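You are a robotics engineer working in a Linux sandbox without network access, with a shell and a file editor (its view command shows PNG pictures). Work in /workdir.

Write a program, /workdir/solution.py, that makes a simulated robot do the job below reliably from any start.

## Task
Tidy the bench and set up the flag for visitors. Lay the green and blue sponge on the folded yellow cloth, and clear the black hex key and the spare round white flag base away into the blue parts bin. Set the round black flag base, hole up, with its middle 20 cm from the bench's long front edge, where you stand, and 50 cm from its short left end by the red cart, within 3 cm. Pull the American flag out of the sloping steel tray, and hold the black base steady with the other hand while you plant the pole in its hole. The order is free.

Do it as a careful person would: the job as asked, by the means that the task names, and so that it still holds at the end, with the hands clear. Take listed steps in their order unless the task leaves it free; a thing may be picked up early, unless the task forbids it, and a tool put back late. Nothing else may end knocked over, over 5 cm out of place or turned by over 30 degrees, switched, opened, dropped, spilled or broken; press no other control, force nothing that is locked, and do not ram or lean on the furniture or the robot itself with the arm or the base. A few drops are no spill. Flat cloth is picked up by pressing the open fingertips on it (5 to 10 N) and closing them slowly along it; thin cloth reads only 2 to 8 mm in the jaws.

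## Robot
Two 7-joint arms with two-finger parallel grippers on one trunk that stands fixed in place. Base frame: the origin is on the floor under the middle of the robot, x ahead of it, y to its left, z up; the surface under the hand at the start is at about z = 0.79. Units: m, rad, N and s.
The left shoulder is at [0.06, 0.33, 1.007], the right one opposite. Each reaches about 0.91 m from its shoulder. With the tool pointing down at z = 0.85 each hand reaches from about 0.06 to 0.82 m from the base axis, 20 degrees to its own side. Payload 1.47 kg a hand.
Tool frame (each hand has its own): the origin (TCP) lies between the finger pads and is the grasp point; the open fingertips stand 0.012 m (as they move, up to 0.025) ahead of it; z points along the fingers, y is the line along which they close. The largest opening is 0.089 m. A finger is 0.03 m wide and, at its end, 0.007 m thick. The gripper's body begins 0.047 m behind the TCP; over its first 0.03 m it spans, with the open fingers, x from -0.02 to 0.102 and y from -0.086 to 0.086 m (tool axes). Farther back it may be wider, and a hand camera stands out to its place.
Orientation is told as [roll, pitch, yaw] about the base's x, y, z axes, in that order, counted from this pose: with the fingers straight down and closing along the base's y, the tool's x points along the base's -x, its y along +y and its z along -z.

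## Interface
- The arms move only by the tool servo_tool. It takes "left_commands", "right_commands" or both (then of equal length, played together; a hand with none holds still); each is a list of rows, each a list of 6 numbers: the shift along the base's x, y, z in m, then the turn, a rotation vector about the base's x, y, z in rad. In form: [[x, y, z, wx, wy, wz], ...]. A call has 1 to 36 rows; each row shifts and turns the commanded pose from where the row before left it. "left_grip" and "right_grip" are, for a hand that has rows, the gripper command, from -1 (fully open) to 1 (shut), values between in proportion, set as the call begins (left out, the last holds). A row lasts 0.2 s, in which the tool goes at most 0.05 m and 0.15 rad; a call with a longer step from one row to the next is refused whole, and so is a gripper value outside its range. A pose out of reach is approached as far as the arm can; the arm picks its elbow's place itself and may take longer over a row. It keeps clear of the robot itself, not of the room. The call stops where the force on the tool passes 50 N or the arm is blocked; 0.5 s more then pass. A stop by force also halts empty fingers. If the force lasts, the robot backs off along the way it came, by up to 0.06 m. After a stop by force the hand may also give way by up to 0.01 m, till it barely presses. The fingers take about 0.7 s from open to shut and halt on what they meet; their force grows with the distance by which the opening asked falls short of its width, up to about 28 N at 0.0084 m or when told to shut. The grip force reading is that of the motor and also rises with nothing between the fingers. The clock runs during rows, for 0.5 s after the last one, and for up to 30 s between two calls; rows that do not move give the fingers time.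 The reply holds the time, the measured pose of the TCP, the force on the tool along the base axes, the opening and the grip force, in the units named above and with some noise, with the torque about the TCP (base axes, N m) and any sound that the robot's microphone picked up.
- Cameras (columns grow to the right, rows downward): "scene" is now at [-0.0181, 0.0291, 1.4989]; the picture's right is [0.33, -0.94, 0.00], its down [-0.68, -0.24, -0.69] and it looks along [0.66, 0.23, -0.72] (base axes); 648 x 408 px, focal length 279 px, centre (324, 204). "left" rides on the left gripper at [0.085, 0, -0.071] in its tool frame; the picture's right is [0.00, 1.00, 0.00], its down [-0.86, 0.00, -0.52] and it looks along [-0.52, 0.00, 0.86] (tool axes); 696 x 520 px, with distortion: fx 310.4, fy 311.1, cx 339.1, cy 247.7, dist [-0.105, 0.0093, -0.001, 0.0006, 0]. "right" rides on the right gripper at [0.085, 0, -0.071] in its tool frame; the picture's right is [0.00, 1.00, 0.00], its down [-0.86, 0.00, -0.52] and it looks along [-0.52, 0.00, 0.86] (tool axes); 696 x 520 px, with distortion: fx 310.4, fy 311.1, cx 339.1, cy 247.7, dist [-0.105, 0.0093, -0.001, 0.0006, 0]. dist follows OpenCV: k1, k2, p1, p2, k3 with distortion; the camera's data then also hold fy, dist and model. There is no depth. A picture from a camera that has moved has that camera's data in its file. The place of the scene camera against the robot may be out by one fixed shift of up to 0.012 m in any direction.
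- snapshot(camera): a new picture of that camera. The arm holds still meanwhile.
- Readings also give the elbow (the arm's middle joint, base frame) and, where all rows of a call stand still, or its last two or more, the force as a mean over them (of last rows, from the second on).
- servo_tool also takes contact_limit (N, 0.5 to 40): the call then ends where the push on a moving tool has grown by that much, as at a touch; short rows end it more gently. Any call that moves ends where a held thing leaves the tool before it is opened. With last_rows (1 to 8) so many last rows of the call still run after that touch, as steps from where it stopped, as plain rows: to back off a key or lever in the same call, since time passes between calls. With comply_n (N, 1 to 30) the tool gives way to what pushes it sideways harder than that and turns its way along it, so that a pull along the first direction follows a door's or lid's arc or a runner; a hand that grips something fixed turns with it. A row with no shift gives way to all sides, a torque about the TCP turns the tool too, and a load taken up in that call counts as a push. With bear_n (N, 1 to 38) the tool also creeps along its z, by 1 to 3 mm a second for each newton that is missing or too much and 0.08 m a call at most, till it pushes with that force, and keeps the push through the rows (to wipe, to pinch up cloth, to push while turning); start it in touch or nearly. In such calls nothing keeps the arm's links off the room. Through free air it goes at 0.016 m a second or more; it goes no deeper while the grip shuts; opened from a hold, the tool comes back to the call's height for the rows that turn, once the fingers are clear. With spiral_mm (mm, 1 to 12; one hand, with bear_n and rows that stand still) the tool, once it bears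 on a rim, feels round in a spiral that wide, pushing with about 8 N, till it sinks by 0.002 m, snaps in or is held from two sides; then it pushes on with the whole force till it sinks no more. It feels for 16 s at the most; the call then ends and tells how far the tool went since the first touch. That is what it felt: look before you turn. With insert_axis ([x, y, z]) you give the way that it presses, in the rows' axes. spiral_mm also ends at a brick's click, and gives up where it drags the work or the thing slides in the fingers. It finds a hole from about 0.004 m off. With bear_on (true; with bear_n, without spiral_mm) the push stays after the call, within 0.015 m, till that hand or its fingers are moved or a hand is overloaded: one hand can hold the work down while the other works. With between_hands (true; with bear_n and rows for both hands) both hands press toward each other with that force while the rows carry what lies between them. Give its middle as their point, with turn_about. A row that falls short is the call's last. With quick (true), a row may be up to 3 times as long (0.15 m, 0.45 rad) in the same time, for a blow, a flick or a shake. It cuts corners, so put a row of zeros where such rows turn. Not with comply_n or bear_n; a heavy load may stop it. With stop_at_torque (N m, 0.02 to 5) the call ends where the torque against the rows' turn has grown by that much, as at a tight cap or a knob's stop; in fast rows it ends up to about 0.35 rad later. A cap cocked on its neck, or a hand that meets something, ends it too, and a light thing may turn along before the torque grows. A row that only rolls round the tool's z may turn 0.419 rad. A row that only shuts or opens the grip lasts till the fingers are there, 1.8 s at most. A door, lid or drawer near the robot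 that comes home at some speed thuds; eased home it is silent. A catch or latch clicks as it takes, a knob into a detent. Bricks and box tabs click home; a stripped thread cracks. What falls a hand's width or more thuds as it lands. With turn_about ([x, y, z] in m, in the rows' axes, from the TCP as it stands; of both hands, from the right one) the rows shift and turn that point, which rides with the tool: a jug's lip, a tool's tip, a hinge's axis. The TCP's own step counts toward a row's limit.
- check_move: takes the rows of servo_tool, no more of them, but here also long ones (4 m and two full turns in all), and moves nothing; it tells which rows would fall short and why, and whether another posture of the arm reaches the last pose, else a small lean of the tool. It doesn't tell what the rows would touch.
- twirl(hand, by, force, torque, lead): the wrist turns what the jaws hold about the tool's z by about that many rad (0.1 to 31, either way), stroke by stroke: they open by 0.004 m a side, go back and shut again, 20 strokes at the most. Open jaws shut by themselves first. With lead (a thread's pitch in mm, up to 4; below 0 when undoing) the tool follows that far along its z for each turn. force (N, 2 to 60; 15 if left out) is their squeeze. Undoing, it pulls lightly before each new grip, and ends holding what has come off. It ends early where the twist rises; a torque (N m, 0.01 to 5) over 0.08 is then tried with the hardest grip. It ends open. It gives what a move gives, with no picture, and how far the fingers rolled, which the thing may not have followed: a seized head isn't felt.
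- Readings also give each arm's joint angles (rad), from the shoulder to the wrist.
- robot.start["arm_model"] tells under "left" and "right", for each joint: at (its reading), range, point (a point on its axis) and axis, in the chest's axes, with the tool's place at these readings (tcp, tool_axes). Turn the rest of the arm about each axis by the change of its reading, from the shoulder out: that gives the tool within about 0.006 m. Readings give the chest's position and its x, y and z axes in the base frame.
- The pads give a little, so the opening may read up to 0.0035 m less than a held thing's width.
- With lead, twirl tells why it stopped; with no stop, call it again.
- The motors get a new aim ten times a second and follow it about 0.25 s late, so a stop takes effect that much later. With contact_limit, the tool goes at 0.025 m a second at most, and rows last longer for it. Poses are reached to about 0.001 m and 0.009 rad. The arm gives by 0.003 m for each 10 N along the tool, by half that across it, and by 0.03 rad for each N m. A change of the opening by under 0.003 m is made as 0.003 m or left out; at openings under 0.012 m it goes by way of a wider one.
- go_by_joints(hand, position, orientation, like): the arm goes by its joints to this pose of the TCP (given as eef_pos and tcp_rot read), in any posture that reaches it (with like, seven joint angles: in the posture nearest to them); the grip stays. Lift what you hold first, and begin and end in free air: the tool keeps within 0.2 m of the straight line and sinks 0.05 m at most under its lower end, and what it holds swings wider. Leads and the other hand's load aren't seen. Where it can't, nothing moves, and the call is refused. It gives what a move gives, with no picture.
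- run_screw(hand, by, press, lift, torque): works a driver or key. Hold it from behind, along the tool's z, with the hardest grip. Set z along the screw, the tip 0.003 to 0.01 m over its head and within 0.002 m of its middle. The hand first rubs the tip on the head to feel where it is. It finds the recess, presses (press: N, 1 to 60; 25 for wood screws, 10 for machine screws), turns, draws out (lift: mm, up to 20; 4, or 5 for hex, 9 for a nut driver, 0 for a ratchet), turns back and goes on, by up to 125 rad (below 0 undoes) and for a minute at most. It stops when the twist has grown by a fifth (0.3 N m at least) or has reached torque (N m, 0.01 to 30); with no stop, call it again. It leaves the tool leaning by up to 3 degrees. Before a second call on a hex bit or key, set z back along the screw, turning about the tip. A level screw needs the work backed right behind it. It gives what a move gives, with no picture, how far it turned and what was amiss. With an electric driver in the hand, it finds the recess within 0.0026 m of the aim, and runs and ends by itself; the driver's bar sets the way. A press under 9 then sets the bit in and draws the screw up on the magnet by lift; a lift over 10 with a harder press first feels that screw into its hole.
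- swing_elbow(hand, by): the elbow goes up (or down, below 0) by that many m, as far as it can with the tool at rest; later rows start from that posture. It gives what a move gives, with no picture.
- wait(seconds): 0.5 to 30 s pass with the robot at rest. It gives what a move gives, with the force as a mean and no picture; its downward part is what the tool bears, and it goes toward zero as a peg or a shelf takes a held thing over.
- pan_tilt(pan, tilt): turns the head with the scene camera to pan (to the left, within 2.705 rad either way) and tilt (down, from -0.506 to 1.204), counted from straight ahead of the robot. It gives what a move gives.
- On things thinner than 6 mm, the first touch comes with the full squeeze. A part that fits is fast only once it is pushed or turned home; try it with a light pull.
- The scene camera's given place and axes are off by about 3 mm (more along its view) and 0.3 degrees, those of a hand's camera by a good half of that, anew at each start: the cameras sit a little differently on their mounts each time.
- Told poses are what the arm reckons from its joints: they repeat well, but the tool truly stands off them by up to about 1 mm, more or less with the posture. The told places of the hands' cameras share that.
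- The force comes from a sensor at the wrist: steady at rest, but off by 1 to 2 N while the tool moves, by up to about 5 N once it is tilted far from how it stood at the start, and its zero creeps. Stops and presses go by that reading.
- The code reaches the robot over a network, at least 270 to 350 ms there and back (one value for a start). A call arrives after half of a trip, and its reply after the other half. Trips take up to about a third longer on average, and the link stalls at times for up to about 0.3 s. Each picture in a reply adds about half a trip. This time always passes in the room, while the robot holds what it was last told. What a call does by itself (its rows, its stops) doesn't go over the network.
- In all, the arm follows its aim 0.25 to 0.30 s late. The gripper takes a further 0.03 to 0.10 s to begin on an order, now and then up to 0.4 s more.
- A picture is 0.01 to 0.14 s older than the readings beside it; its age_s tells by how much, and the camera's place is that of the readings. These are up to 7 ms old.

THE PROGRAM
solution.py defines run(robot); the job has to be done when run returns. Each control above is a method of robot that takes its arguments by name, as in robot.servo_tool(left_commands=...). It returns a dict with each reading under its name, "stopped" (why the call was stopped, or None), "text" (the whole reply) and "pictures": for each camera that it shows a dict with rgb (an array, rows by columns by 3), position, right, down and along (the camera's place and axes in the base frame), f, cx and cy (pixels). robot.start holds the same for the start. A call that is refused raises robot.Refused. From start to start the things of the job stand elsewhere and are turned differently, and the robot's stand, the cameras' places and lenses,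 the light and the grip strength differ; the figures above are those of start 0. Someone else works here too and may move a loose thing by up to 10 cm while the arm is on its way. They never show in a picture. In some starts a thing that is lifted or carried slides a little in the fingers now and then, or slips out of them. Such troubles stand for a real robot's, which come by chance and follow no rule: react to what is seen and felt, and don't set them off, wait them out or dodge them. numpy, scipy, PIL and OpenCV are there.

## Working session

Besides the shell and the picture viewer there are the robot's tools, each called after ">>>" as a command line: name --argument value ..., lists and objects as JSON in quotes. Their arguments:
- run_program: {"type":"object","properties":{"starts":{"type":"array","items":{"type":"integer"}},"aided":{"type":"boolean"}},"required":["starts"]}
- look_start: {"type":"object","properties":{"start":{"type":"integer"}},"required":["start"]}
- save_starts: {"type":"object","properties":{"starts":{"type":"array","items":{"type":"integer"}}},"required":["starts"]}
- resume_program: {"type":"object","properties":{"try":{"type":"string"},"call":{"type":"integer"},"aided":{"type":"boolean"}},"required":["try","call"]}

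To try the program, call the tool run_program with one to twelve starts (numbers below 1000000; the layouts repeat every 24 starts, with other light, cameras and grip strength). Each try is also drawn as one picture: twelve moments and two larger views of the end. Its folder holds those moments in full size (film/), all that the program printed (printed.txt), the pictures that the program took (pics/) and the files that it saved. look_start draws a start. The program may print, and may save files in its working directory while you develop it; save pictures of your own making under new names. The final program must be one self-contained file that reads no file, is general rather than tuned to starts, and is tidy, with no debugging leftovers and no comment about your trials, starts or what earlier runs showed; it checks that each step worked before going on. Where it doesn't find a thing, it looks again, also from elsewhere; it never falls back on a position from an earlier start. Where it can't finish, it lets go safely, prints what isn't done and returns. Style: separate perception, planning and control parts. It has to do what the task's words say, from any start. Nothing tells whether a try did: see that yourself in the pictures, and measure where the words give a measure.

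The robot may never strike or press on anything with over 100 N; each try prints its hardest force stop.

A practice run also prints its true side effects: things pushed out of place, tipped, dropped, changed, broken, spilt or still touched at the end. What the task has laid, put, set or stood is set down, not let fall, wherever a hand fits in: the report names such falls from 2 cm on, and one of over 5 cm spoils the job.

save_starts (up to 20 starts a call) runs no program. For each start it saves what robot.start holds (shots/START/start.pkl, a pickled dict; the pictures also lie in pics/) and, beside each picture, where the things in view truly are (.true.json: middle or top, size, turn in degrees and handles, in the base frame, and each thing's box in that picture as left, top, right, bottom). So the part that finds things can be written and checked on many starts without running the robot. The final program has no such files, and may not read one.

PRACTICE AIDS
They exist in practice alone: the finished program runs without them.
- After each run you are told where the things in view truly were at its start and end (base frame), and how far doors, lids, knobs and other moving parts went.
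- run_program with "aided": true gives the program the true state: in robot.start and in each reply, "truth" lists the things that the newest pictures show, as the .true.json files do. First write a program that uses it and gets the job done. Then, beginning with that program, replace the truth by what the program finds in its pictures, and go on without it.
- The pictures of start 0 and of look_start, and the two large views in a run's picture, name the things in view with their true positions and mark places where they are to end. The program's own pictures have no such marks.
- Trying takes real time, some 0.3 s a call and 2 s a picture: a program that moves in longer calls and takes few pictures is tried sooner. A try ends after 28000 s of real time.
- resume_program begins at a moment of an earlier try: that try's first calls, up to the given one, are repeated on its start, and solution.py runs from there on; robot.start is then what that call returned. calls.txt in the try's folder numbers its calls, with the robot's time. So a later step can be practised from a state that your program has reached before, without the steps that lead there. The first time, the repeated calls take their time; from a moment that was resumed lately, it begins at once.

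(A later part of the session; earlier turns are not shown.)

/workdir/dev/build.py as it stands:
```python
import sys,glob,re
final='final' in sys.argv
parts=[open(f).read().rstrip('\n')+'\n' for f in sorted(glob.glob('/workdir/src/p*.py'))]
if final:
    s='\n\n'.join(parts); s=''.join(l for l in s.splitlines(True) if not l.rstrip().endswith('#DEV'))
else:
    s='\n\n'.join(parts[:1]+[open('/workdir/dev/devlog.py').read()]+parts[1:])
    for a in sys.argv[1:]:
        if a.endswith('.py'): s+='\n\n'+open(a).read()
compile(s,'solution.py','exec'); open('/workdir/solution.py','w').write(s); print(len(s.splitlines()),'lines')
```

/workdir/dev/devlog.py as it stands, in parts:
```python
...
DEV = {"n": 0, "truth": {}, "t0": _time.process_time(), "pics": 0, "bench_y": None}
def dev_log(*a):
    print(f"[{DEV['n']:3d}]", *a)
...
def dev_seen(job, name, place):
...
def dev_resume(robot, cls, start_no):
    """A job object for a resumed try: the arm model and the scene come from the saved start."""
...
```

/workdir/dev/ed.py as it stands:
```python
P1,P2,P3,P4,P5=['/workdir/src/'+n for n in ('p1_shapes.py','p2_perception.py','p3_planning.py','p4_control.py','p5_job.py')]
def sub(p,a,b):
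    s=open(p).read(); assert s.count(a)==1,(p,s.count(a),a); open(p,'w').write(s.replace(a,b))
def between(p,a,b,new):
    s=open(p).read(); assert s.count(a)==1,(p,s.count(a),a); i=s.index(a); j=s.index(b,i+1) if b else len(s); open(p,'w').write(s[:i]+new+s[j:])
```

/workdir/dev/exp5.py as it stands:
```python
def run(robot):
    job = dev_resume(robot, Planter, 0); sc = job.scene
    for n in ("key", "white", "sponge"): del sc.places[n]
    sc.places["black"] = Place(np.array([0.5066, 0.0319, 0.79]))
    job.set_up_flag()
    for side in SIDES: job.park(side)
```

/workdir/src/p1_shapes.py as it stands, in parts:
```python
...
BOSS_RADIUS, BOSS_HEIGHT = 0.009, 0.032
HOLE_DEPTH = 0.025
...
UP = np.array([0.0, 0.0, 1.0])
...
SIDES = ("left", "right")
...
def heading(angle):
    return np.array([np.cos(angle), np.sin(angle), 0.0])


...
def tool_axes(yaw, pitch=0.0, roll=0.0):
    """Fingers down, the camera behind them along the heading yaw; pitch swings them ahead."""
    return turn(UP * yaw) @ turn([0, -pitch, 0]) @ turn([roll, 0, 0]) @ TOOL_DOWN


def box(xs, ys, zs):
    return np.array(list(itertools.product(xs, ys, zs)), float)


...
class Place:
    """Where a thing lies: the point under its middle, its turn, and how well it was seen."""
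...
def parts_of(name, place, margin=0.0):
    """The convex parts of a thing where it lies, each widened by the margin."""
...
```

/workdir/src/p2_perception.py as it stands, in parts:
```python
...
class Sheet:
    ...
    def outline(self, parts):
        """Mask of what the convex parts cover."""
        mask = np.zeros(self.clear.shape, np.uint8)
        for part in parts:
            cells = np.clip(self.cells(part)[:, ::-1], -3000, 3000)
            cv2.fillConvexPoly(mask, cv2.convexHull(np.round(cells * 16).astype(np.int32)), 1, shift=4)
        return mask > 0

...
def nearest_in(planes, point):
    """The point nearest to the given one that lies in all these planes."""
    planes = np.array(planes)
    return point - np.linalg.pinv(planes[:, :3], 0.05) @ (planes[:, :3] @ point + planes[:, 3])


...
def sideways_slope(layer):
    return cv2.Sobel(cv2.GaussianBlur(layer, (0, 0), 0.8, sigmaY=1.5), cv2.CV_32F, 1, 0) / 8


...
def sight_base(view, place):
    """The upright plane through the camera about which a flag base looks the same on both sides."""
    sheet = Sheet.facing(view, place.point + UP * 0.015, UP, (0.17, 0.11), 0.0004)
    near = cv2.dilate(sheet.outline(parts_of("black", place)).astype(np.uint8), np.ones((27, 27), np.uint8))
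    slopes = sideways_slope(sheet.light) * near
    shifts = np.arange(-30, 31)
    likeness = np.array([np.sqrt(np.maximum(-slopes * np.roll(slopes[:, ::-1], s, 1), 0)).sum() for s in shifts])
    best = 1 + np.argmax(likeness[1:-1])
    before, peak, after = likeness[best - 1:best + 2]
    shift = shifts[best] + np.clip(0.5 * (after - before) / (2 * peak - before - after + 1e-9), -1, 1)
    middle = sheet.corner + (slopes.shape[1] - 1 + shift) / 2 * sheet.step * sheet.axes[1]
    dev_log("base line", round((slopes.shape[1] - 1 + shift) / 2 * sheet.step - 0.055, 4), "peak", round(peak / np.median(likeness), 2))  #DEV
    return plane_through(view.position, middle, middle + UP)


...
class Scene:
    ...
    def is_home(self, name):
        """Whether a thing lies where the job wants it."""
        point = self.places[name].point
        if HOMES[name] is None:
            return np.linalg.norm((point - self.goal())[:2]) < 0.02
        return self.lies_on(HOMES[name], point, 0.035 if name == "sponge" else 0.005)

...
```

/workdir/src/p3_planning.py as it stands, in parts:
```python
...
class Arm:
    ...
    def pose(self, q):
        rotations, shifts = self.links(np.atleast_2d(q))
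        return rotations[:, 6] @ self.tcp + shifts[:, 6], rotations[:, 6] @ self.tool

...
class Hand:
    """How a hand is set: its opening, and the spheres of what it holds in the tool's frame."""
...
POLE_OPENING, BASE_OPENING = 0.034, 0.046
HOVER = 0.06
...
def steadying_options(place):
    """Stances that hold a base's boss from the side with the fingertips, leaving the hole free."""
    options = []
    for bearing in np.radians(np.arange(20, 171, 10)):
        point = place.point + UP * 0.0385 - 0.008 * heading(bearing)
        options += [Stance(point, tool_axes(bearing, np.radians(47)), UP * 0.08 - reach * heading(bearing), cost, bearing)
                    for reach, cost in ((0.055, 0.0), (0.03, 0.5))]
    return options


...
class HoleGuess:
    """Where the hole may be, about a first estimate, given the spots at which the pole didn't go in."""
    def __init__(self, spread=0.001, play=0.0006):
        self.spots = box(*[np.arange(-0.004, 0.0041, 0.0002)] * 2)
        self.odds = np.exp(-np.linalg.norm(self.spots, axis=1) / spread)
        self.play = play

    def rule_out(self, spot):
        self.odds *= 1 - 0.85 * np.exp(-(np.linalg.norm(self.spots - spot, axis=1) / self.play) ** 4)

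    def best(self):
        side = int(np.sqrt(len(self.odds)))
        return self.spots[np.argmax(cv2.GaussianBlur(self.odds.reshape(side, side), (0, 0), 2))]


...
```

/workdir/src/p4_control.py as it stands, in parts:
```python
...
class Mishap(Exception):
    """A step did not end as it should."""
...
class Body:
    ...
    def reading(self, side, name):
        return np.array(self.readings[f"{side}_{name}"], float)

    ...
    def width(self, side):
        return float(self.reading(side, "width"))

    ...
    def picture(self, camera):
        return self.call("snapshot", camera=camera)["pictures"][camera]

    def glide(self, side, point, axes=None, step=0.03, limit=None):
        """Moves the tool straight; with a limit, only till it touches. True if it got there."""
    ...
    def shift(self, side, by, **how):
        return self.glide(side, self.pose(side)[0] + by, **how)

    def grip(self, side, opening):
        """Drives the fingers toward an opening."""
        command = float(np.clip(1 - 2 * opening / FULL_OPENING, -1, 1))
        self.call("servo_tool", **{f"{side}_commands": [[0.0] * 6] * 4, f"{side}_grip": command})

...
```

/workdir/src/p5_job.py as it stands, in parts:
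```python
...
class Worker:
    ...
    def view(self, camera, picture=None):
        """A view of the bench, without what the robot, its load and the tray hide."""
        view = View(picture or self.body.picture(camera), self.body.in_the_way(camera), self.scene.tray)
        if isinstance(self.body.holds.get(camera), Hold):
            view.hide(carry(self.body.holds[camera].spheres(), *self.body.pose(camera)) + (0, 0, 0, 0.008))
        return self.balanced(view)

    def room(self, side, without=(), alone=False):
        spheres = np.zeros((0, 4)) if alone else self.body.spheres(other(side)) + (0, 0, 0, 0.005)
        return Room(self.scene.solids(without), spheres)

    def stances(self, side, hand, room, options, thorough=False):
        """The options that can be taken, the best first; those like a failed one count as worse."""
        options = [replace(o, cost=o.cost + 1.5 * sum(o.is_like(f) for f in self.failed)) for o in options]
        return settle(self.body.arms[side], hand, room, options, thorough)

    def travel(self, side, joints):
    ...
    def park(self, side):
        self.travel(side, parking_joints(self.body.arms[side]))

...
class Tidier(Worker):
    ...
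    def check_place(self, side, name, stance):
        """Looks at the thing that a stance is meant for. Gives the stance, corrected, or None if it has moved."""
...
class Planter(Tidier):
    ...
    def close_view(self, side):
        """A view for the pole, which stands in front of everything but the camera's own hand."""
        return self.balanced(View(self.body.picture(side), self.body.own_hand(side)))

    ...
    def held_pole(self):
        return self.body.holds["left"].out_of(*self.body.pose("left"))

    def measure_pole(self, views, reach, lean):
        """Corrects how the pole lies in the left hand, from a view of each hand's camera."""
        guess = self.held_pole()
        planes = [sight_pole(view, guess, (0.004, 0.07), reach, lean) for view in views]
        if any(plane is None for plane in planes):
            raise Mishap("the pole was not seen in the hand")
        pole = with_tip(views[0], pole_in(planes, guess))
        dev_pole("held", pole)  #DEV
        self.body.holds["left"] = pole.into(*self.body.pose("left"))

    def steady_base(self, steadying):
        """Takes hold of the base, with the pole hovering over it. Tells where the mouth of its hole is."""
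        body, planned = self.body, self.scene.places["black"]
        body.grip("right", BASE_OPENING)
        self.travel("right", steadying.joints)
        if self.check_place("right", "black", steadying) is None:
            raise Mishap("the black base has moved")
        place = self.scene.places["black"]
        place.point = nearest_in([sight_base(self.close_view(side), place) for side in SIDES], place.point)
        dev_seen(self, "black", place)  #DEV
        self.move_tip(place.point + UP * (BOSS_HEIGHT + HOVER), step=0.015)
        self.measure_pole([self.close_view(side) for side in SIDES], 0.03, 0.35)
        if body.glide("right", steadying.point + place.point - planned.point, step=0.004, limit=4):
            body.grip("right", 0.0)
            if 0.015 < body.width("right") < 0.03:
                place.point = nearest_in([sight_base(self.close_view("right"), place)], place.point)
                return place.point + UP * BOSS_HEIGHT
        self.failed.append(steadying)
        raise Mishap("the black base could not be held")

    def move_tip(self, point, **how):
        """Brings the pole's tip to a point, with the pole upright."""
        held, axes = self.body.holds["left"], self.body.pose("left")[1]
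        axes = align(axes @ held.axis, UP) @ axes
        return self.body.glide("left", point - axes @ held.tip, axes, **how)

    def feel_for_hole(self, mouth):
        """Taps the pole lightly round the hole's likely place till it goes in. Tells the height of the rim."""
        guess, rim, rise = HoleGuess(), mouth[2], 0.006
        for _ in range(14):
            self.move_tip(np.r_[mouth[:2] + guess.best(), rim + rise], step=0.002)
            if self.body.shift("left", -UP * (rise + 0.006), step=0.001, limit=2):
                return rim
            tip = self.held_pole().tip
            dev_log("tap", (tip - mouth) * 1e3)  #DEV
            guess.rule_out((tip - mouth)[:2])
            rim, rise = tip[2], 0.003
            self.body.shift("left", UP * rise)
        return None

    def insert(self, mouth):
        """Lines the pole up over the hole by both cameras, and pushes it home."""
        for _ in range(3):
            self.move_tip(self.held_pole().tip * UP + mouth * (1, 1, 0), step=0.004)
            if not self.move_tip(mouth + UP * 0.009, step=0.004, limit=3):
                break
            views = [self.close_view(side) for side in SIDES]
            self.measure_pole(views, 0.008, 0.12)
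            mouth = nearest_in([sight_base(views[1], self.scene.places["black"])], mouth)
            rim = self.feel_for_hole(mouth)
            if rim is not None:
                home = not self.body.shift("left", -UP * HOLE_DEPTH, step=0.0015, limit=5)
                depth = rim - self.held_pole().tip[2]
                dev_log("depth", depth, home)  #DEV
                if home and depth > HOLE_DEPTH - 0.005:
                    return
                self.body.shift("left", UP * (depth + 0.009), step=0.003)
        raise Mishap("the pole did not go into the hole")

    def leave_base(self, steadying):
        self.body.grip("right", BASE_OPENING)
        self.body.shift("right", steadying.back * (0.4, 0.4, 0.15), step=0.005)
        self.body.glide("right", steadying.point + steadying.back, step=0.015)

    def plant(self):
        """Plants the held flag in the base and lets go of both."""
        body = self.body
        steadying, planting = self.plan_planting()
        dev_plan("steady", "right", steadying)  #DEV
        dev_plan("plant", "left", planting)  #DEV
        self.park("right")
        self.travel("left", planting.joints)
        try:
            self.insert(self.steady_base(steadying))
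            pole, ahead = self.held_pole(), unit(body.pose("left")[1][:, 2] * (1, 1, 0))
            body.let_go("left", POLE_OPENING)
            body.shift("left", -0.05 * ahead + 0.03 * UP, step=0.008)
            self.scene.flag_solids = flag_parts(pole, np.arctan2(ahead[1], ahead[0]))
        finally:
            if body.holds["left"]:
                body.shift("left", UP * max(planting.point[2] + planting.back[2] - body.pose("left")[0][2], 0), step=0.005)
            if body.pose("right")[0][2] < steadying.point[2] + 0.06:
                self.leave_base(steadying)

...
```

View /tmp/m.png

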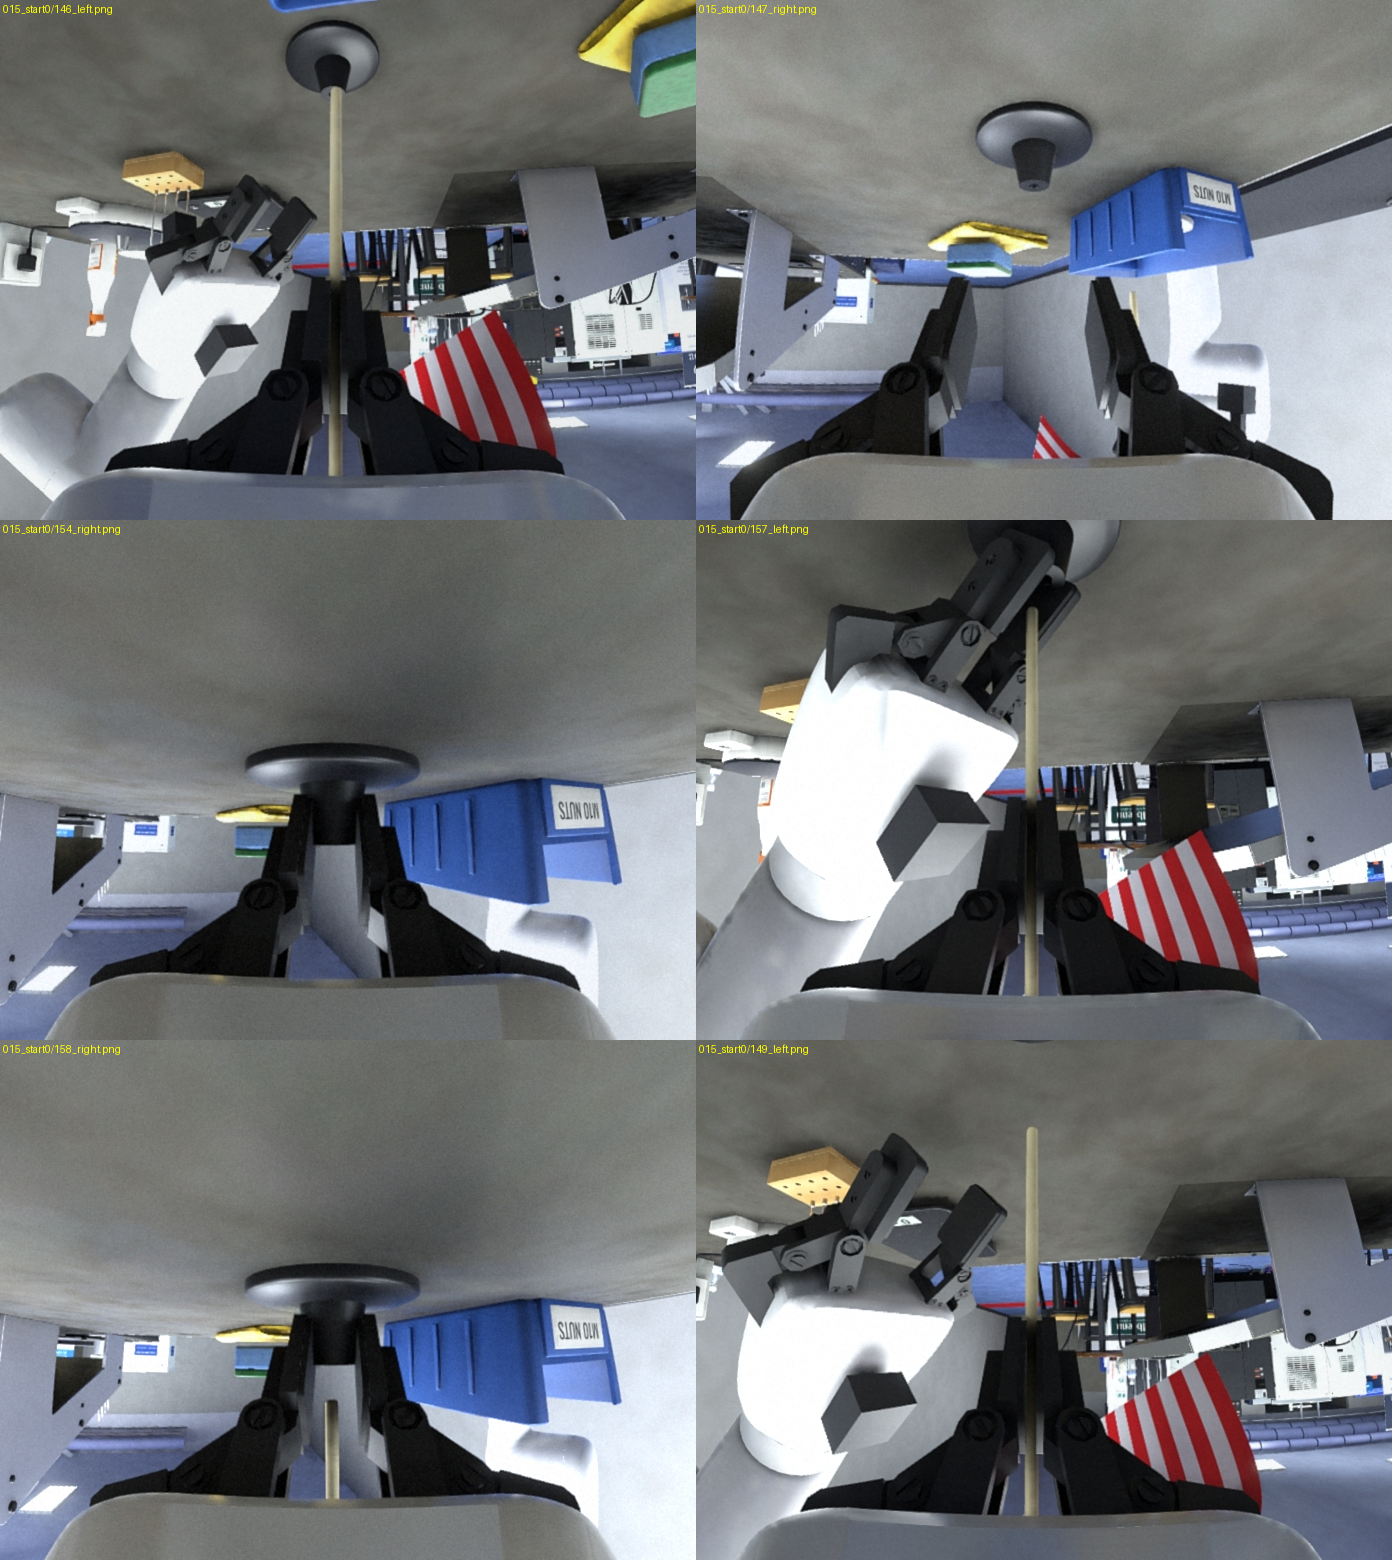

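```bash
cd /workdir; python3 - <<'E'
import sys; sys.path.insert(0,'dev')
from ed import *
sub(P3,"self.spots = box(*[np.arange(-0.004, 0.0041, 0.0002)] * 2)","steps = np.arange(-20, 21) * 0.0002\n        self.spots = box(steps, steps, (0,))[:, :2]")
E
cat > dev/exp6.py <<'E'
def run(robot):
    job = dev_resume(robot, Planter, 0); sc = job.scene; b = job.body
    for n in ("key", "white", "sponge"): del sc.places[n]
    sc.places["black"] = Place(np.array([0.506, 0.030, 0.79]))
    p, a = b.pose("left"); dev_log(p, a)
    b.grip("left", 0.04)
    for h in (30, 27, 24, 21, 19, 17, 15, 13, 11, 9):
        b.glide("left", np.array([0.506, 0.030, 0.79 + h / 1000 + 0.025]), a)
        b.grip("left", 0.0); dev_log("HEIGHT", h, b.width("left")); b.grip("left", 0.04)
    b.shift("left", UP * 0.1); job.park("left")
    def truth():
        b.picture("right"); t = DEV["truth"]["hole"]; return np.r_[t["top"][:2], 0.79], t["yaw"]
    bearing = np.radians(110); axes = tool_axes(bearing, np.radians(47))
    st = job.stances("right", Hand(BASE_OPENING), job.room("right", ("black",), True), [o for o in steadying_options(sc.places["black"]) if abs(o.target - bearing) < 0.01], True)[0]
    b.grip("right", BASE_OPENING); job.travel("right", st.joints)
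    for z, behind in ((0.047, 0.005), (0.047, 0.009), (0.047, 0.001), (0.045, 0.005), (0.045, 0.001), (0.045, 0.009), (0.037, -0.002), (0.037, 0.002)):
        c, yaw = truth()
        b.glide("right", c + UP * z - behind * heading(bearing), axes, step=0.01)
        b.grip("right", 0.0); w = b.width("right"); F = b.reading("right", "ft_force")
        c2, yaw2 = truth()
        dev_log("GRIP", z, behind, "w", w, "moved", (c2 - c) @ heading(bearing) * 1e3, (c2 - c) @ heading(bearing + np.pi / 2) * 1e3, yaw2 - yaw, F)
        b.grip("right", BASE_OPENING)
E
python3 dev/build.py dev/exp6.py
```

```text
2000 lines
```

>>> resume_program --try "013_start0" --call 94 --aided true

```text
start 0: the program ran to its end; ended at 348 s after 78 calls; force stops 0; side effects: none; picture: runs/016_start0/film.png
truly, at the start (base frame, m): sponge middle [0.713, 0.174, 0.806]; folded cleaning cloth middle [0.478, 0.298, 0.8], turned -106.0 degrees; flag desk stand middle [0.668, 0.011, 0.806], turned 26.0 degrees; demo bench top [0.69, -0.16, 0.79], turned -90.0 degrees; small american flag middle [0.778, 0.282, 1.081], turned 124.0 degrees; black stand's hole top [0.668, 0.011, 0.797], turned 26.0 degrees; flag desk stand middle [0.651, 0.325, 0.806], turned -115.0 degrees; parts bin middle [0.361, 0.103, 0.822], turned -3.0 degrees; hex key middle [0.622, 0.125, 0.792], turned 82.0 degrees
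truly, at the end (base frame, m): sponge middle [0.489, 0.291, 0.826]; folded cleaning cloth middle [0.478, 0.298, 0.8], turned -106.0 degrees; flag desk stand middle [0.453, -0.015, 0.806], turned 14.0 degrees; demo bench top [0.69, -0.16, 0.79], turned -90.0 degrees; small american flag middle [0.778, 0.282, 1.081], turned 124.0 degrees; black stand's hole top [0.453, -0.015, 0.797], turned 14.0 degrees; flag desk stand middle [0.361, 0.098, 0.822], turned -76.0 degrees; parts bin middle [0.361, 0.103, 0.822], turned -3.0 degrees; hex key middle [0.344, 0.096, 0.796], turned 86.0 degrees; locating pin middle [0.648, -0.197, 0.845], turned -90.0 degrees; pin block middle [0.63, -0.224, 0.803], turned -90.0 degrees; locating pin middle [0.648, -0.215, 0.845], turned -90.0 degrees; locating pin middle [0.648, -0.233, 0.845], turned -90.0 degrees; locating pin middle [0.648, -0.251, 0.845], turned -90.0 degrees; kitchen scale middle [0.83, -0.204, 0.799], turned -90.0 degrees
truly, parts that move: kitchen scale tare button slides from 0 (shut) to 2 (open) mm: -0 at the start, -0 to -0 on the way, -0 at the end
325669 0.9396926207859092 0.0 [ 0.8 -0.2 -0.7]
[ 53]    servo r {'right_grip': -0.03} p [ 0.4562 -0.0146  0.8369] w 0.0455 gf 0.1 F [ 0.7 -0.1 -0.8] t 317.3 cpu 4  
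[ 54]    snap right
[ 55]    servo r  p [ 0.4564 -0.0186  0.8356] w 0.0455 gf 0.1 F [ 0.6 -0.1 -0.6] t 318.8 cpu 4  
[ 56]    servo r {'right_grip': 1.0} p [ 0.4564 -0.0185  0.8357] w 0.0169 gf 28.2 F [ 0.8  0.  -0.6] t 320.8 cpu 4  
[ 57]    snap right
[ 57] GRIP 0.045 0.005 w 0.0169 moved -0.9396926207859077 0.3420201433256683 0.0 [ 0.8  0.  -0.6]
[ 58]    servo r {'right_grip': -0.03} p [ 0.4563 -0.0185  0.8357] w 0.0455 gf 0.0 F [ 0.7 -0.1 -0.6] t 323.4 cpu 4  
[ 59]    snap right
[ 60]    servo r  p [ 0.4557 -0.0162  0.8345] w 0.0455 gf 0.1 F [ 0.7 -0.1 -0.7] t 324.9 cpu 4  
[ 61]    servo r {'right_grip': 1.0} p [ 0.4557 -0.0162  0.8345] w 0.0172 gf 27.9 F [ 0.9 -0.2 -0.3] t 326.9 cpu 4  
[ 62]    snap right
[ 62] GRIP 0.045 0.001 w 0.0172 moved 0.342020143325669 0.9396926207859092 0.0 [ 0.9 -0.2 -0.3]
[ 63]    servo r {'right_grip': -0.03} p [ 0.4557 -0.0162  0.8345] w 0.046 gf 0.0 F [ 0.7 -0.2 -0.6] t 329.4 cpu 4  
[ 64]    snap right
[ 65]    servo r  p [ 0.4575 -0.0232  0.8346] w 0.046 gf 0.1 F [ 0.4 -0.1 -0.7] t 331.0 cpu 4  
[ 66]    servo r {'right_grip': 1.0} p [ 0.4576 -0.0238  0.8353] w 0.0169 gf 28.2 F [0.2 0.  1.9] t 333.1 cpu 4  
[ 67]    snap right
[ 67] GRIP 0.045 0.009 w 0.0169 moved -0.342020143325669 -0.9396926207859092 0.0 [0.2 0.  1.9]
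[ 68]    servo r {'right_grip': -0.03} p [ 0.4572 -0.0231  0.8353] w 0.046 gf 0.1 F [ 0.9 -0.1 -0.6] t 335.6 cpu 4  
[ 69]    snap right
[ 70]    servo r  p [ 0.4546 -0.0131  0.8265] w 0.046 gf 0.0 F [ 1.   0.  -0.5] t 337.4 cpu 4  
[ 71]    servo r {'right_grip': 1.0} p [ 0.4543 -0.0132  0.8264] w 0.0195 gf 27.9 F [ 0.9  0.  -0.5] t 339.4 cpu 4  
[ 72]    snap right
[ 72] GRIP 0.037 -0.002 w 0.0195 moved 0.342020143325669 0.9396926207859092 0.0 [ 0.9  0.  -0.5]
[ 73]    servo r {'right_grip': -0.03} p [ 0.4543 -0.0132  0.8264] w 0.0455 gf 0.0 F [ 0.8 -0.1 -0.6] t 341.7 cpu 4  
[ 74]    snap right
[ 75]    servo r  p [ 0.4541 -0.0167  0.8275] w 0.0455 gf 0.0 F [ 0.6 -0.2 -0.6] t 343.2 cpu 4  
[ 76]    servo r {'right_grip': 1.0} p [ 0.4543 -0.0171  0.8275] w 0.0192 gf 27.9 F [ 0.7  0.1 -0.5] t 345.3 cpu 4  
[ 77]    snap right
[ 77] GRIP 0.037 0.002 w 0.0192 moved 0.342020143325669 0.9396926207859092 0.0 [ 0.7  0.1 -0.5]
[ 78]    servo r {'right_grip': -0.03} p [ 0.4542 -0.017   0.8275] w 0.0463 gf 0.1 F [ 0.8  0.  -0.5] t 347.8 cpu 4
```

```bash
cd /workdir; grep -E "HEIGHT|GRIP|STOP" runs/016_start0/printed.txt | cut -c1-200; sed -n '/\[ 3[0-9]\]/p;/\[ 4[0-9]\]/p' runs/016_start0/printed.txt | cut -c1-200
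```

```text
[  4] HEIGHT 30 0.0
[  7] HEIGHT 27 0.0
[ 10] HEIGHT 24 0.0
[ 13] HEIGHT 21 0.0
[ 16] HEIGHT 19 0.0
[ 19] HEIGHT 17 0.0
[ 22] HEIGHT 15 0.0
[ 25] HEIGHT 13 0.0
[ 28] HEIGHT 11 0.0
[ 31] HEIGHT 9 0.0
[ 42] GRIP 0.047 0.005 w 0.0164 moved -1.2817127641115782 -0.5976724774602402 28.0 [ 0.9 -0.3  1.5]
[ 47] GRIP 0.047 0.009 w 0.0164 moved 0.0 0.0 0.0 [ 1.   0.  -0.7]
[ 52] GRIP 0.047 0.001 w 0.0164 moved 0.342020143325669 0.9396926207859092 0.0 [ 0.8 -0.2 -0.7]
[ 57] GRIP 0.045 0.005 w 0.0169 moved -0.9396926207859077 0.3420201433256683 0.0 [ 0.8  0.  -0.6]
[ 62] GRIP 0.045 0.001 w 0.0172 moved 0.342020143325669 0.9396926207859092 0.0 [ 0.9 -0.2 -0.3]
[ 67] GRIP 0.045 0.009 w 0.0169 moved -0.342020143325669 -0.9396926207859092 0.0 [0.2 0.  1.9]
[ 72] GRIP 0.037 -0.002 w 0.0195 moved 0.342020143325669 0.9396926207859092 0.0 [ 0.9  0.  -0.5]
[ 77] GRIP 0.037 0.002 w 0.0192 moved 0.342020143325669 0.9396926207859092 0.0 [ 0.7  0.1 -0.5]
[ 30]    servo l  p [0.5057 0.0292 0.8235] w 0.04 gf 0.0 F [-0.5  0.9 -0.4] t 280.5 cpu 4  
[ 31]    servo l {'left_grip': 1.0} p [0.5057 0.0293 0.8237] w 0.0 gf 23.4 F [-0.2  1.1 -0.3] t 282.6 cpu 4  
[ 31] HEIGHT 9 0.0
[ 32]    servo l {'left_grip': 0.1} p [0.5057 0.0293 0.8237] w 0.04 gf 0.1 F [-0.3  1.3 -0.3] t 284.6 cpu 4  
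[ 33]    servo l  p [0.5053 0.03   0.9234] w 0.04 gf 0.2 F [-0.5  0.8 -0.7] t 286.2 cpu 4  
[ 34]    go_by l  p [0.5248 0.3539 1.0557] w 0.04 gf 0.1 F [ 0.   0.4 -0.1] t 288.8 cpu 4  
[ 35]    go_by l  p [0.3313 0.5692 1.157 ] w 0.04 gf 0.0 F [-0.5  0.9 -0.2] t 291.2 cpu 4  
[ 36]    servo r {'right_grip': -0.03} p [ 0.3298 -0.57    1.1569] w 0.0455 gf 0.1 F [0.5 0.1 0. ] t 293.5 cpu 4  
[ 37]    go_by r  p [ 0.5275 -0.0283  0.9783] w 0.0455 gf 0.0 F [ 0.8  0.  -0.4] t 295.9 cpu 4  
[ 38]    go_by r  p [ 0.5273 -0.0292  0.9087] w 0.0455 gf 0.0 F [ 0.6 -0.2 -0.9] t 297.1 cpu 4  
[ 39]    snap right
[ 40]    servo r  p [ 0.4573 -0.0181  0.8368] w 0.0455 gf 0.0 F [ 1.  -0.2 -0.6] t 300.6 cpu 4  
[ 41]    servo r {'right_grip': 1.0} p [ 0.4575 -0.0181  0.8373] w 0.0164 gf 27.8 F [ 0.9 -0.3  1.5] t 302.8 cpu 4  
[ 42]    snap right
[ 42] GRIP 0.047 0.005 w 0.0164 moved -1.2817127641115782 -0.5976724774602402 28.0 [ 0.9 -0.3  1.5]
[ 43]    servo r {'right_grip': -0.03} p [ 0.4573 -0.0182  0.8369] w 0.0463 gf 0.1 F [ 0.9  0.  -0.8] t 305.4 cpu 4  
[ 44]    snap right
[ 45]    servo r  p [ 0.4586 -0.0225  0.8371] w 0.0463 gf 0.1 F [ 0.7  0.  -0.8] t 306.9 cpu 4  
[ 46]    servo r {'right_grip': 1.0} p [ 0.4589 -0.0228  0.837 ] w 0.0164 gf 27.5 F [ 1.   0.  -0.7] t 308.9 cpu 4  
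[ 47]    snap right
[ 47] GRIP 0.047 0.009 w 0.0164 moved 0.0 0.0 0.0 [ 1.   0.  -0.7]
[ 48]    servo r {'right_grip': -0.03} p [ 0.4589 -0.0228  0.837 ] w 0.0463 gf 0.1 F [ 0.9  0.  -0.8] t 311.2 cpu 4  
[ 49]    snap right
```

```bash
cd /workdir; sed -n 9,20p runs/016_start0/printed.txt | cut -c1-200; ls runs/016_start0/film; tail -n +92 runs/016_start0/calls.txt | head -12 | cut -c1-250
```

```text
[  1]    wait r {'seconds': 0.5} p [ 0.3298 -0.5701  1.1569] w 0.0889 gf 0.0 F [0.5 0.  0. ] t 231.2 cpu 4  
[  1] [0.5081 0.0315 0.9503] [[ 0.8021  0.5709 -0.1752]
 [ 0.5577 -0.821  -0.1218]
 [-0.2133  0.     -0.977 ]]
[  2]    servo l {'left_grip': 0.1} p [0.5081 0.0316 0.9503] w 0.0395 gf 0.2 F [-0.6  0.8 -0.2] t 232.9 cpu 4  
[  3]    servo l  p [0.5061 0.0295 0.8447] w 0.0395 gf 0.0 F [-0.4  0.9 -0.1] t 234.5 cpu 4  
[  4]    servo l {'left_grip': 1.0} p [0.5061 0.0298 0.8447] w 0.0 gf 22.4 F [-0.4  0.9 -0.4] t 236.6 cpu 4  
[  4] HEIGHT 30 0.0
[  5]    servo l {'left_grip': 0.1} p [0.5061 0.0298 0.8447] w 0.04 gf 0.1 F [-0.3  0.6 -0.2] t 238.6 cpu 4  
[  6]    servo l  p [0.506  0.0298 0.8422] w 0.04 gf 0.1 F [-0.2  0.8 -0.3] t 239.6 cpu 4  
[  7]    servo l {'left_grip': 1.0} p [0.5059 0.0299 0.8421] w 0.0 gf 22.3 F [-0.2  1.1 -0.1] t 241.7 cpu 4  
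[  7] HEIGHT 27 0.0
00_226s.png
01_239s.png
02_252s.png
03_252s.png
04_265s.png
05_279s.png
06_296s.png
07_312s.png
08_329s.png
09_329s.png
10_348s.png
11_348s.png
92 224.2 s servo_tool
93 225.8 s servo_tool
94 226.1 s snapshot
95 231.2 s wait
96 232.9 s servo_tool
97 234.5 s servo_tool
98 236.6 s servo_tool
99 238.6 s servo_tool
100 239.6 s servo_tool
101 241.7 s servo_tool
102 243.7 s servo_tool
103 244.8 s servo_tool
```

View /workdir/runs/016_start0/film.png

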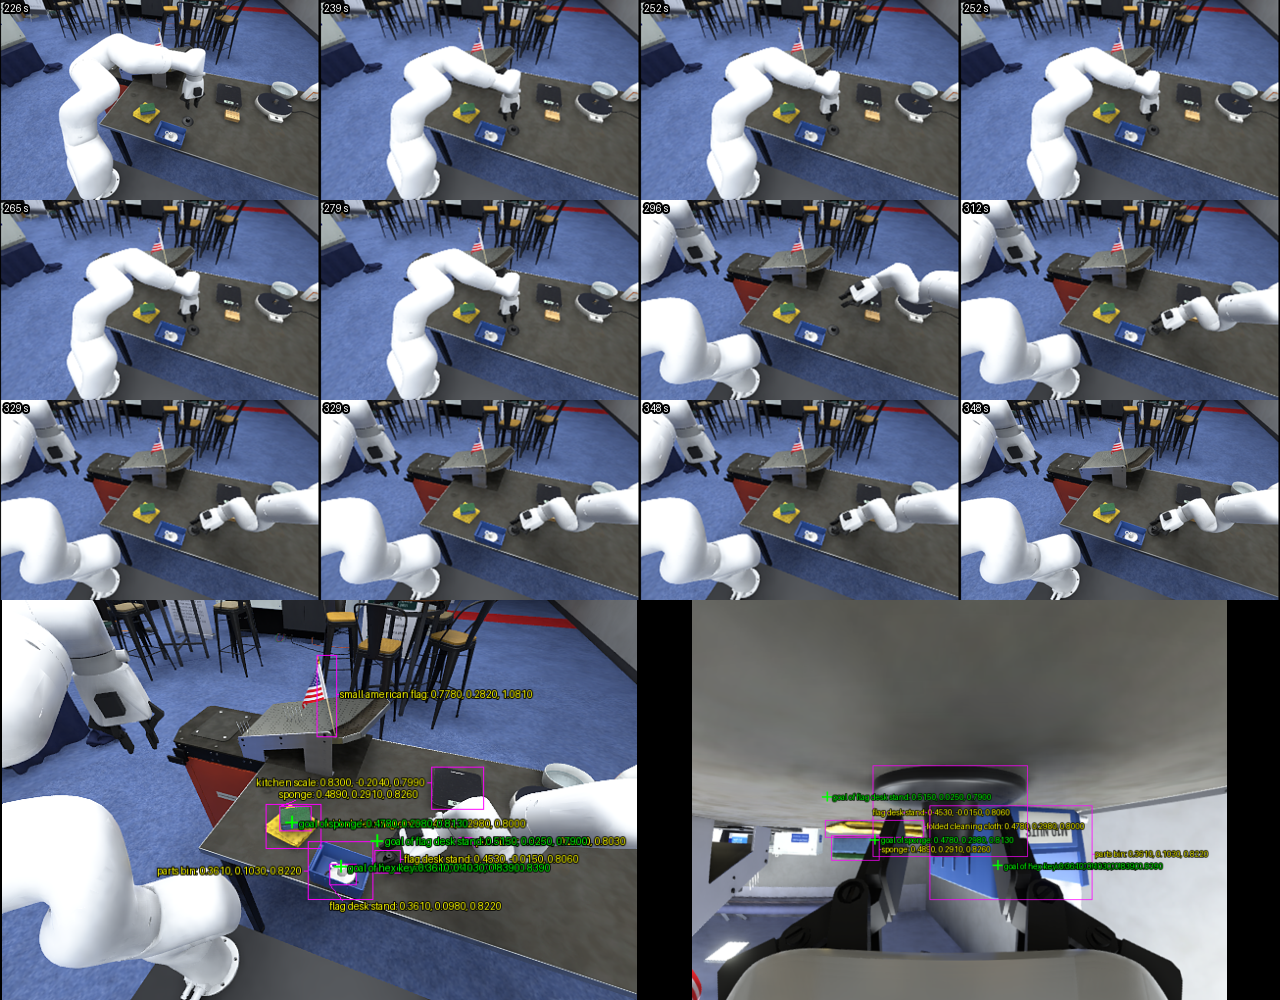

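```bash
cd /workdir; python3 - <<'E'
import sys; sys.path.insert(0,'dev')
from ed import *
sub(P3,"place.point + UP * 0.0385 - 0.008 * heading(bearing)","place.point + UP * 0.045 - 0.003 * heading(bearing)")
sub(P2,'''    near = cv2.dilate(sheet.outline(parts_of("black", place)).astype(np.uint8), np.ones((27, 27), np.uint8))
    slopes = sideways_slope(sheet.light) * near
''','''    near = cv2.dilate(sheet.outline(parts_of("black", place)[:1]).astype(np.uint8), np.ones((27, 27), np.uint8))
    slopes = sideways_slope(sheet.light) * near * sheet.clear
''')
between(P5,"    def steady_base(self, steadying):","    def move_tip",'''    def steady_base(self, steadying):
        """Takes hold of the base, and on the way measures the pole that hovers over it."""
        body = self.body
        body.grip("right", BASE_OPENING)
        self.travel("right", steadying.joints)
        steadying = self.check_place("right", "black", steadying)
        if steadying is None or not self.scene.is_home("black"):
            raise Mishap("the black base has moved")
        self.move_tip(self.scene.places["black"].point + UP * (BOSS_HEIGHT + HOVER), step=0.015)
        self.measure_pole(0.03, 0.35)
        if body.glide("right", steadying.point, step=0.004, limit=4):
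            body.grip("right", 0.0)
            if 0.012 < body.width("right") < 0.03:
                return
        self.failed.append(steadying)
        raise Mishap("the black base could not be held")

    def sight_mouth(self, planting):
        """Draws the pole back till the left camera has the held base in view. Tells where its hole opens."""
        self.body.glide("left", planting.point + planting.back, step=0.015)
        place = self.scene.places["black"]
        views = [self.view("left"), self.close_view("right")]
        for _ in range(2):
            place.point = nearest_in([sight_base(view, place) for view in views], place.point)
        dev_seen(self, "black", place)  #DEV
        return place.point + UP * BOSS_HEIGHT

''')
sub(P5,'''    def measure_pole(self, views, reach, lean):
        """Corrects how the pole lies in the left hand, from a view of each hand's camera."""
        guess = self.held_pole()
''','''    def measure_pole(self, reach, lean):
        """Corrects how the pole lies in the left hand, from a view of each hand's camera."""
        guess, views = self.held_pole(), [self.close_view(side) for side in SIDES]
''')
between(P5,"    def feel_for_hole(self, mouth):","    def leave_base",'''    def feel_for_hole(self, mouth):
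        """Taps the pole lightly round the hole's likely place till it goes in. Tells the height of the rim."""
        guess, rim, rise = HoleGuess(), mouth[2], 0.009
        for _ in range(14):
            self.move_tip(np.r_[mouth[:2] + guess.best(), rim + rise], step=0.002)
            if self.body.shift("left", -UP * (2 * rise + 0.003), step=0.001, limit=2):
                return rim
            tip = self.held_pole().tip
            dev_log("tap", (tip - mouth) * 1e3)  #DEV
            guess.rule_out((tip - mouth)[:2])
            rim, rise = tip[2], 0.003
            self.body.shift("left", UP * rise)
        return None

    def insert(self, planting):
        """Lines the pole up over the hole by both cameras, and pushes it home."""
        for _ in range(3):
            mouth = self.sight_mouth(planting)
            self.move_tip(mouth + UP * HOVER, step=0.015)
            if not self.move_tip(mouth + UP * 0.011, step=0.004, limit=3):
                break
            self.measure_pole(0.008, 0.12)
            rim = self.feel_for_hole(mouth)
            if rim is not None:
                home = not self.body.shift("left", -UP * HOLE_DEPTH, step=0.0015, limit=5)
                dev_log("depth", rim - self.held_pole().tip[2], home)  #DEV
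                if home and rim - self.held_pole().tip[2] > 0.7 * HOLE_DEPTH:
                    return
            self.raise_pole(planting)
        raise Mishap("the pole did not go into the hole")

    def raise_pole(self, planting):
        rise = (planting.point + planting.back - self.body.pose("left")[0])[2]
        self.body.shift("left", UP * max(rise, 0), step=0.005)

''')
sub(P5,"            self.insert(self.steady_base(steadying))\n","            self.steady_base(steadying)\n            self.insert(planting)\n")
sub(P5,'''                body.shift("left", UP * max(planting.point[2] + planting.back[2] - body.pose("left")[0][2], 0), step=0.005)
''','''                self.raise_pole(planting)
''')
E
python3 dev/build.py dev/exp5.py
```

```text
1994 lines
```

>>> resume_program --try "013_start0" --call 94 --aided true

```text
start 0: the program ran to its end; ended at 486 s after 139 calls; force stops 0; side effects: none; picture: runs/017_start0/film.png
truly, at the start (base frame, m): sponge middle [0.713, 0.174, 0.806]; folded cleaning cloth middle [0.478, 0.298, 0.8], turned -106.0 degrees; flag desk stand middle [0.668, 0.011, 0.806], turned 26.0 degrees; demo bench top [0.69, -0.16, 0.79], turned -90.0 degrees; small american flag middle [0.778, 0.282, 1.081], turned 124.0 degrees; black stand's hole top [0.668, 0.011, 0.797], turned 26.0 degrees; flag desk stand middle [0.651, 0.325, 0.806], turned -115.0 degrees; parts bin middle [0.361, 0.103, 0.822], turned -3.0 degrees; hex key middle [0.622, 0.125, 0.792], turned 82.0 degrees
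truly, at the end (base frame, m): sponge middle [0.489, 0.291, 0.826]; folded cleaning cloth middle [0.478, 0.298, 0.8], turned -106.0 degrees; flag desk stand middle [0.508, 0.025, 0.806], turned 13.0 degrees; demo bench top [0.69, -0.16, 0.79], turned -90.0 degrees; small american flag middle [0.512, 0.028, 0.937], turned 79.0 degrees; black stand's hole top [0.508, 0.025, 0.797], turned 13.0 degrees; flag desk stand middle [0.361, 0.098, 0.822], turned -76.0 degrees; parts bin middle [0.361, 0.103, 0.822], turned -3.0 degrees
truly, parts that move: kitchen scale tare button slides from 0 (shut) to 2 (open) mm: -0 at the start, -0 to -0 on the way, -0 at the end; turntable plate turns from 0 (shut) to 360 (open) degrees: 0 at the start, 0 to 0 on the way, 0 at the end
STOP stopped in row 10 (left hand): the force on the tool changed by as much as was asked; the commanded pose now lies on the row's line, as far along as the tool got 
[118] tap [-0.6102  0.0821  2.1565]
[119]    servo l  p [0.5023 0.034  0.9327] w 0.0047 gf 26.1 F [ 0.   0.4 -0.1] t 452.0 cpu 11  
[120]    servo l  p [0.5039 0.0337 0.932 ] w 0.0047 gf 26.3 F [0.2 0.8 0.2] t 453.0 cpu 11  
[121]    servo l {'contact_limit': 2} p [0.504  0.0337 0.9296] w 0.0047 gf 26.1 F [0.5 0.4 0.6] t 454.8 cpu 11 STOP stopped in row 5 (left hand): the force on the tool changed by as much as was asked; the commanded pose now lies on the row's line, as far along as the tool got 
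[121] tap [ 1.0967 -0.4987  2.5814]
[122]    servo l  p [0.5041 0.0339 0.9325] w 0.0047 gf 25.9 F [0.3 0.6 0.4] t 455.9 cpu 11  
[123]    servo l  p [0.503  0.0343 0.9326] w 0.0047 gf 26.4 F [0.3 0.8 0.2] t 456.9 cpu 11  
[124]    servo l {'contact_limit': 2} p [0.5031 0.0344 0.9234] w 0.0047 gf 26.4 F [0.3 0.6 0.2] t 459.7 cpu 11  
[125]    servo l {'contact_limit': 5} p [0.5038 0.0343 0.9055] w 0.0047 gf 25.9 F [0.4 0.4 1.1] t 463.7 cpu 11 STOP stopped in row 16 (left hand): the force on the tool changed by as much as was asked; the commanded pose now lies on the row's line, as far along as the tool got 
[125] depth 0.024123707736963707 True
[126]    servo l {'left_grip': 0.24} p [0.5038 0.0343 0.9055] w 0.0341 gf 0.1 F [0.3 0.6 0.4] t 465.5 cpu 11  
[127]    servo l  p [0.4781 0.0775 0.936 ] w 0.0341 gf 0.1 F [0.  0.6 0.3] t 468.1 cpu 11  
[128]    servo r {'right_grip': -0.03} p [0.5065 0.0221 0.8356] w 0.0455 gf 0.1 F [ 1.2 -0.3 -0.2] t 470.1 cpu 11  
[129]    servo r  p [0.496  0.0029 0.8478] w 0.0455 gf 0.0 F [ 1.3 -0.2 -0.2] t 472.2 cpu 11  
[130]    servo r  p [ 0.4811 -0.0292  0.9145] w 0.0455 gf 0.0 F [ 1.4  0.  -0.3] t 474.2 cpu 11  
[131]    snap left
[131] pole line rival 0.0011 0.0498 0.59 seen 0.085 off 0.0027 slope 0.04
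[132]    snap right
[132] pole line rival 0.0 0.0542 0.64 seen 0.085 off -0.0013 slope -0.015
[133]    go_by l  p [0.5355 0.2702 1.0725] w 0.0341 gf 0.1 F [0.1 0.7 0.3] t 477.2 cpu 11  
[134]    go_by l  p [0.3288 0.5711 1.157 ] w 0.0341 gf 0.2 F [-0.9  1.2  0.1] t 479.1 cpu 11  
[135]    go_by r  p [ 0.3997 -0.0873  0.9149] w 0.0455 gf 0.0 F [ 1.3 -0.2 -0.3] t 480.9 cpu 11  
[136]    go_by r  p [ 0.5139 -0.2392  1.0769] w 0.0455 gf 0.1 F [ 1.3  0.1 -0.3] t 483.6 cpu 11  
[137]    go_by r  p [ 0.3295 -0.5693  1.1565] w 0.0455 gf 0.1 F [0.5 0.3 0.2] t 485.6 cpu 11
```

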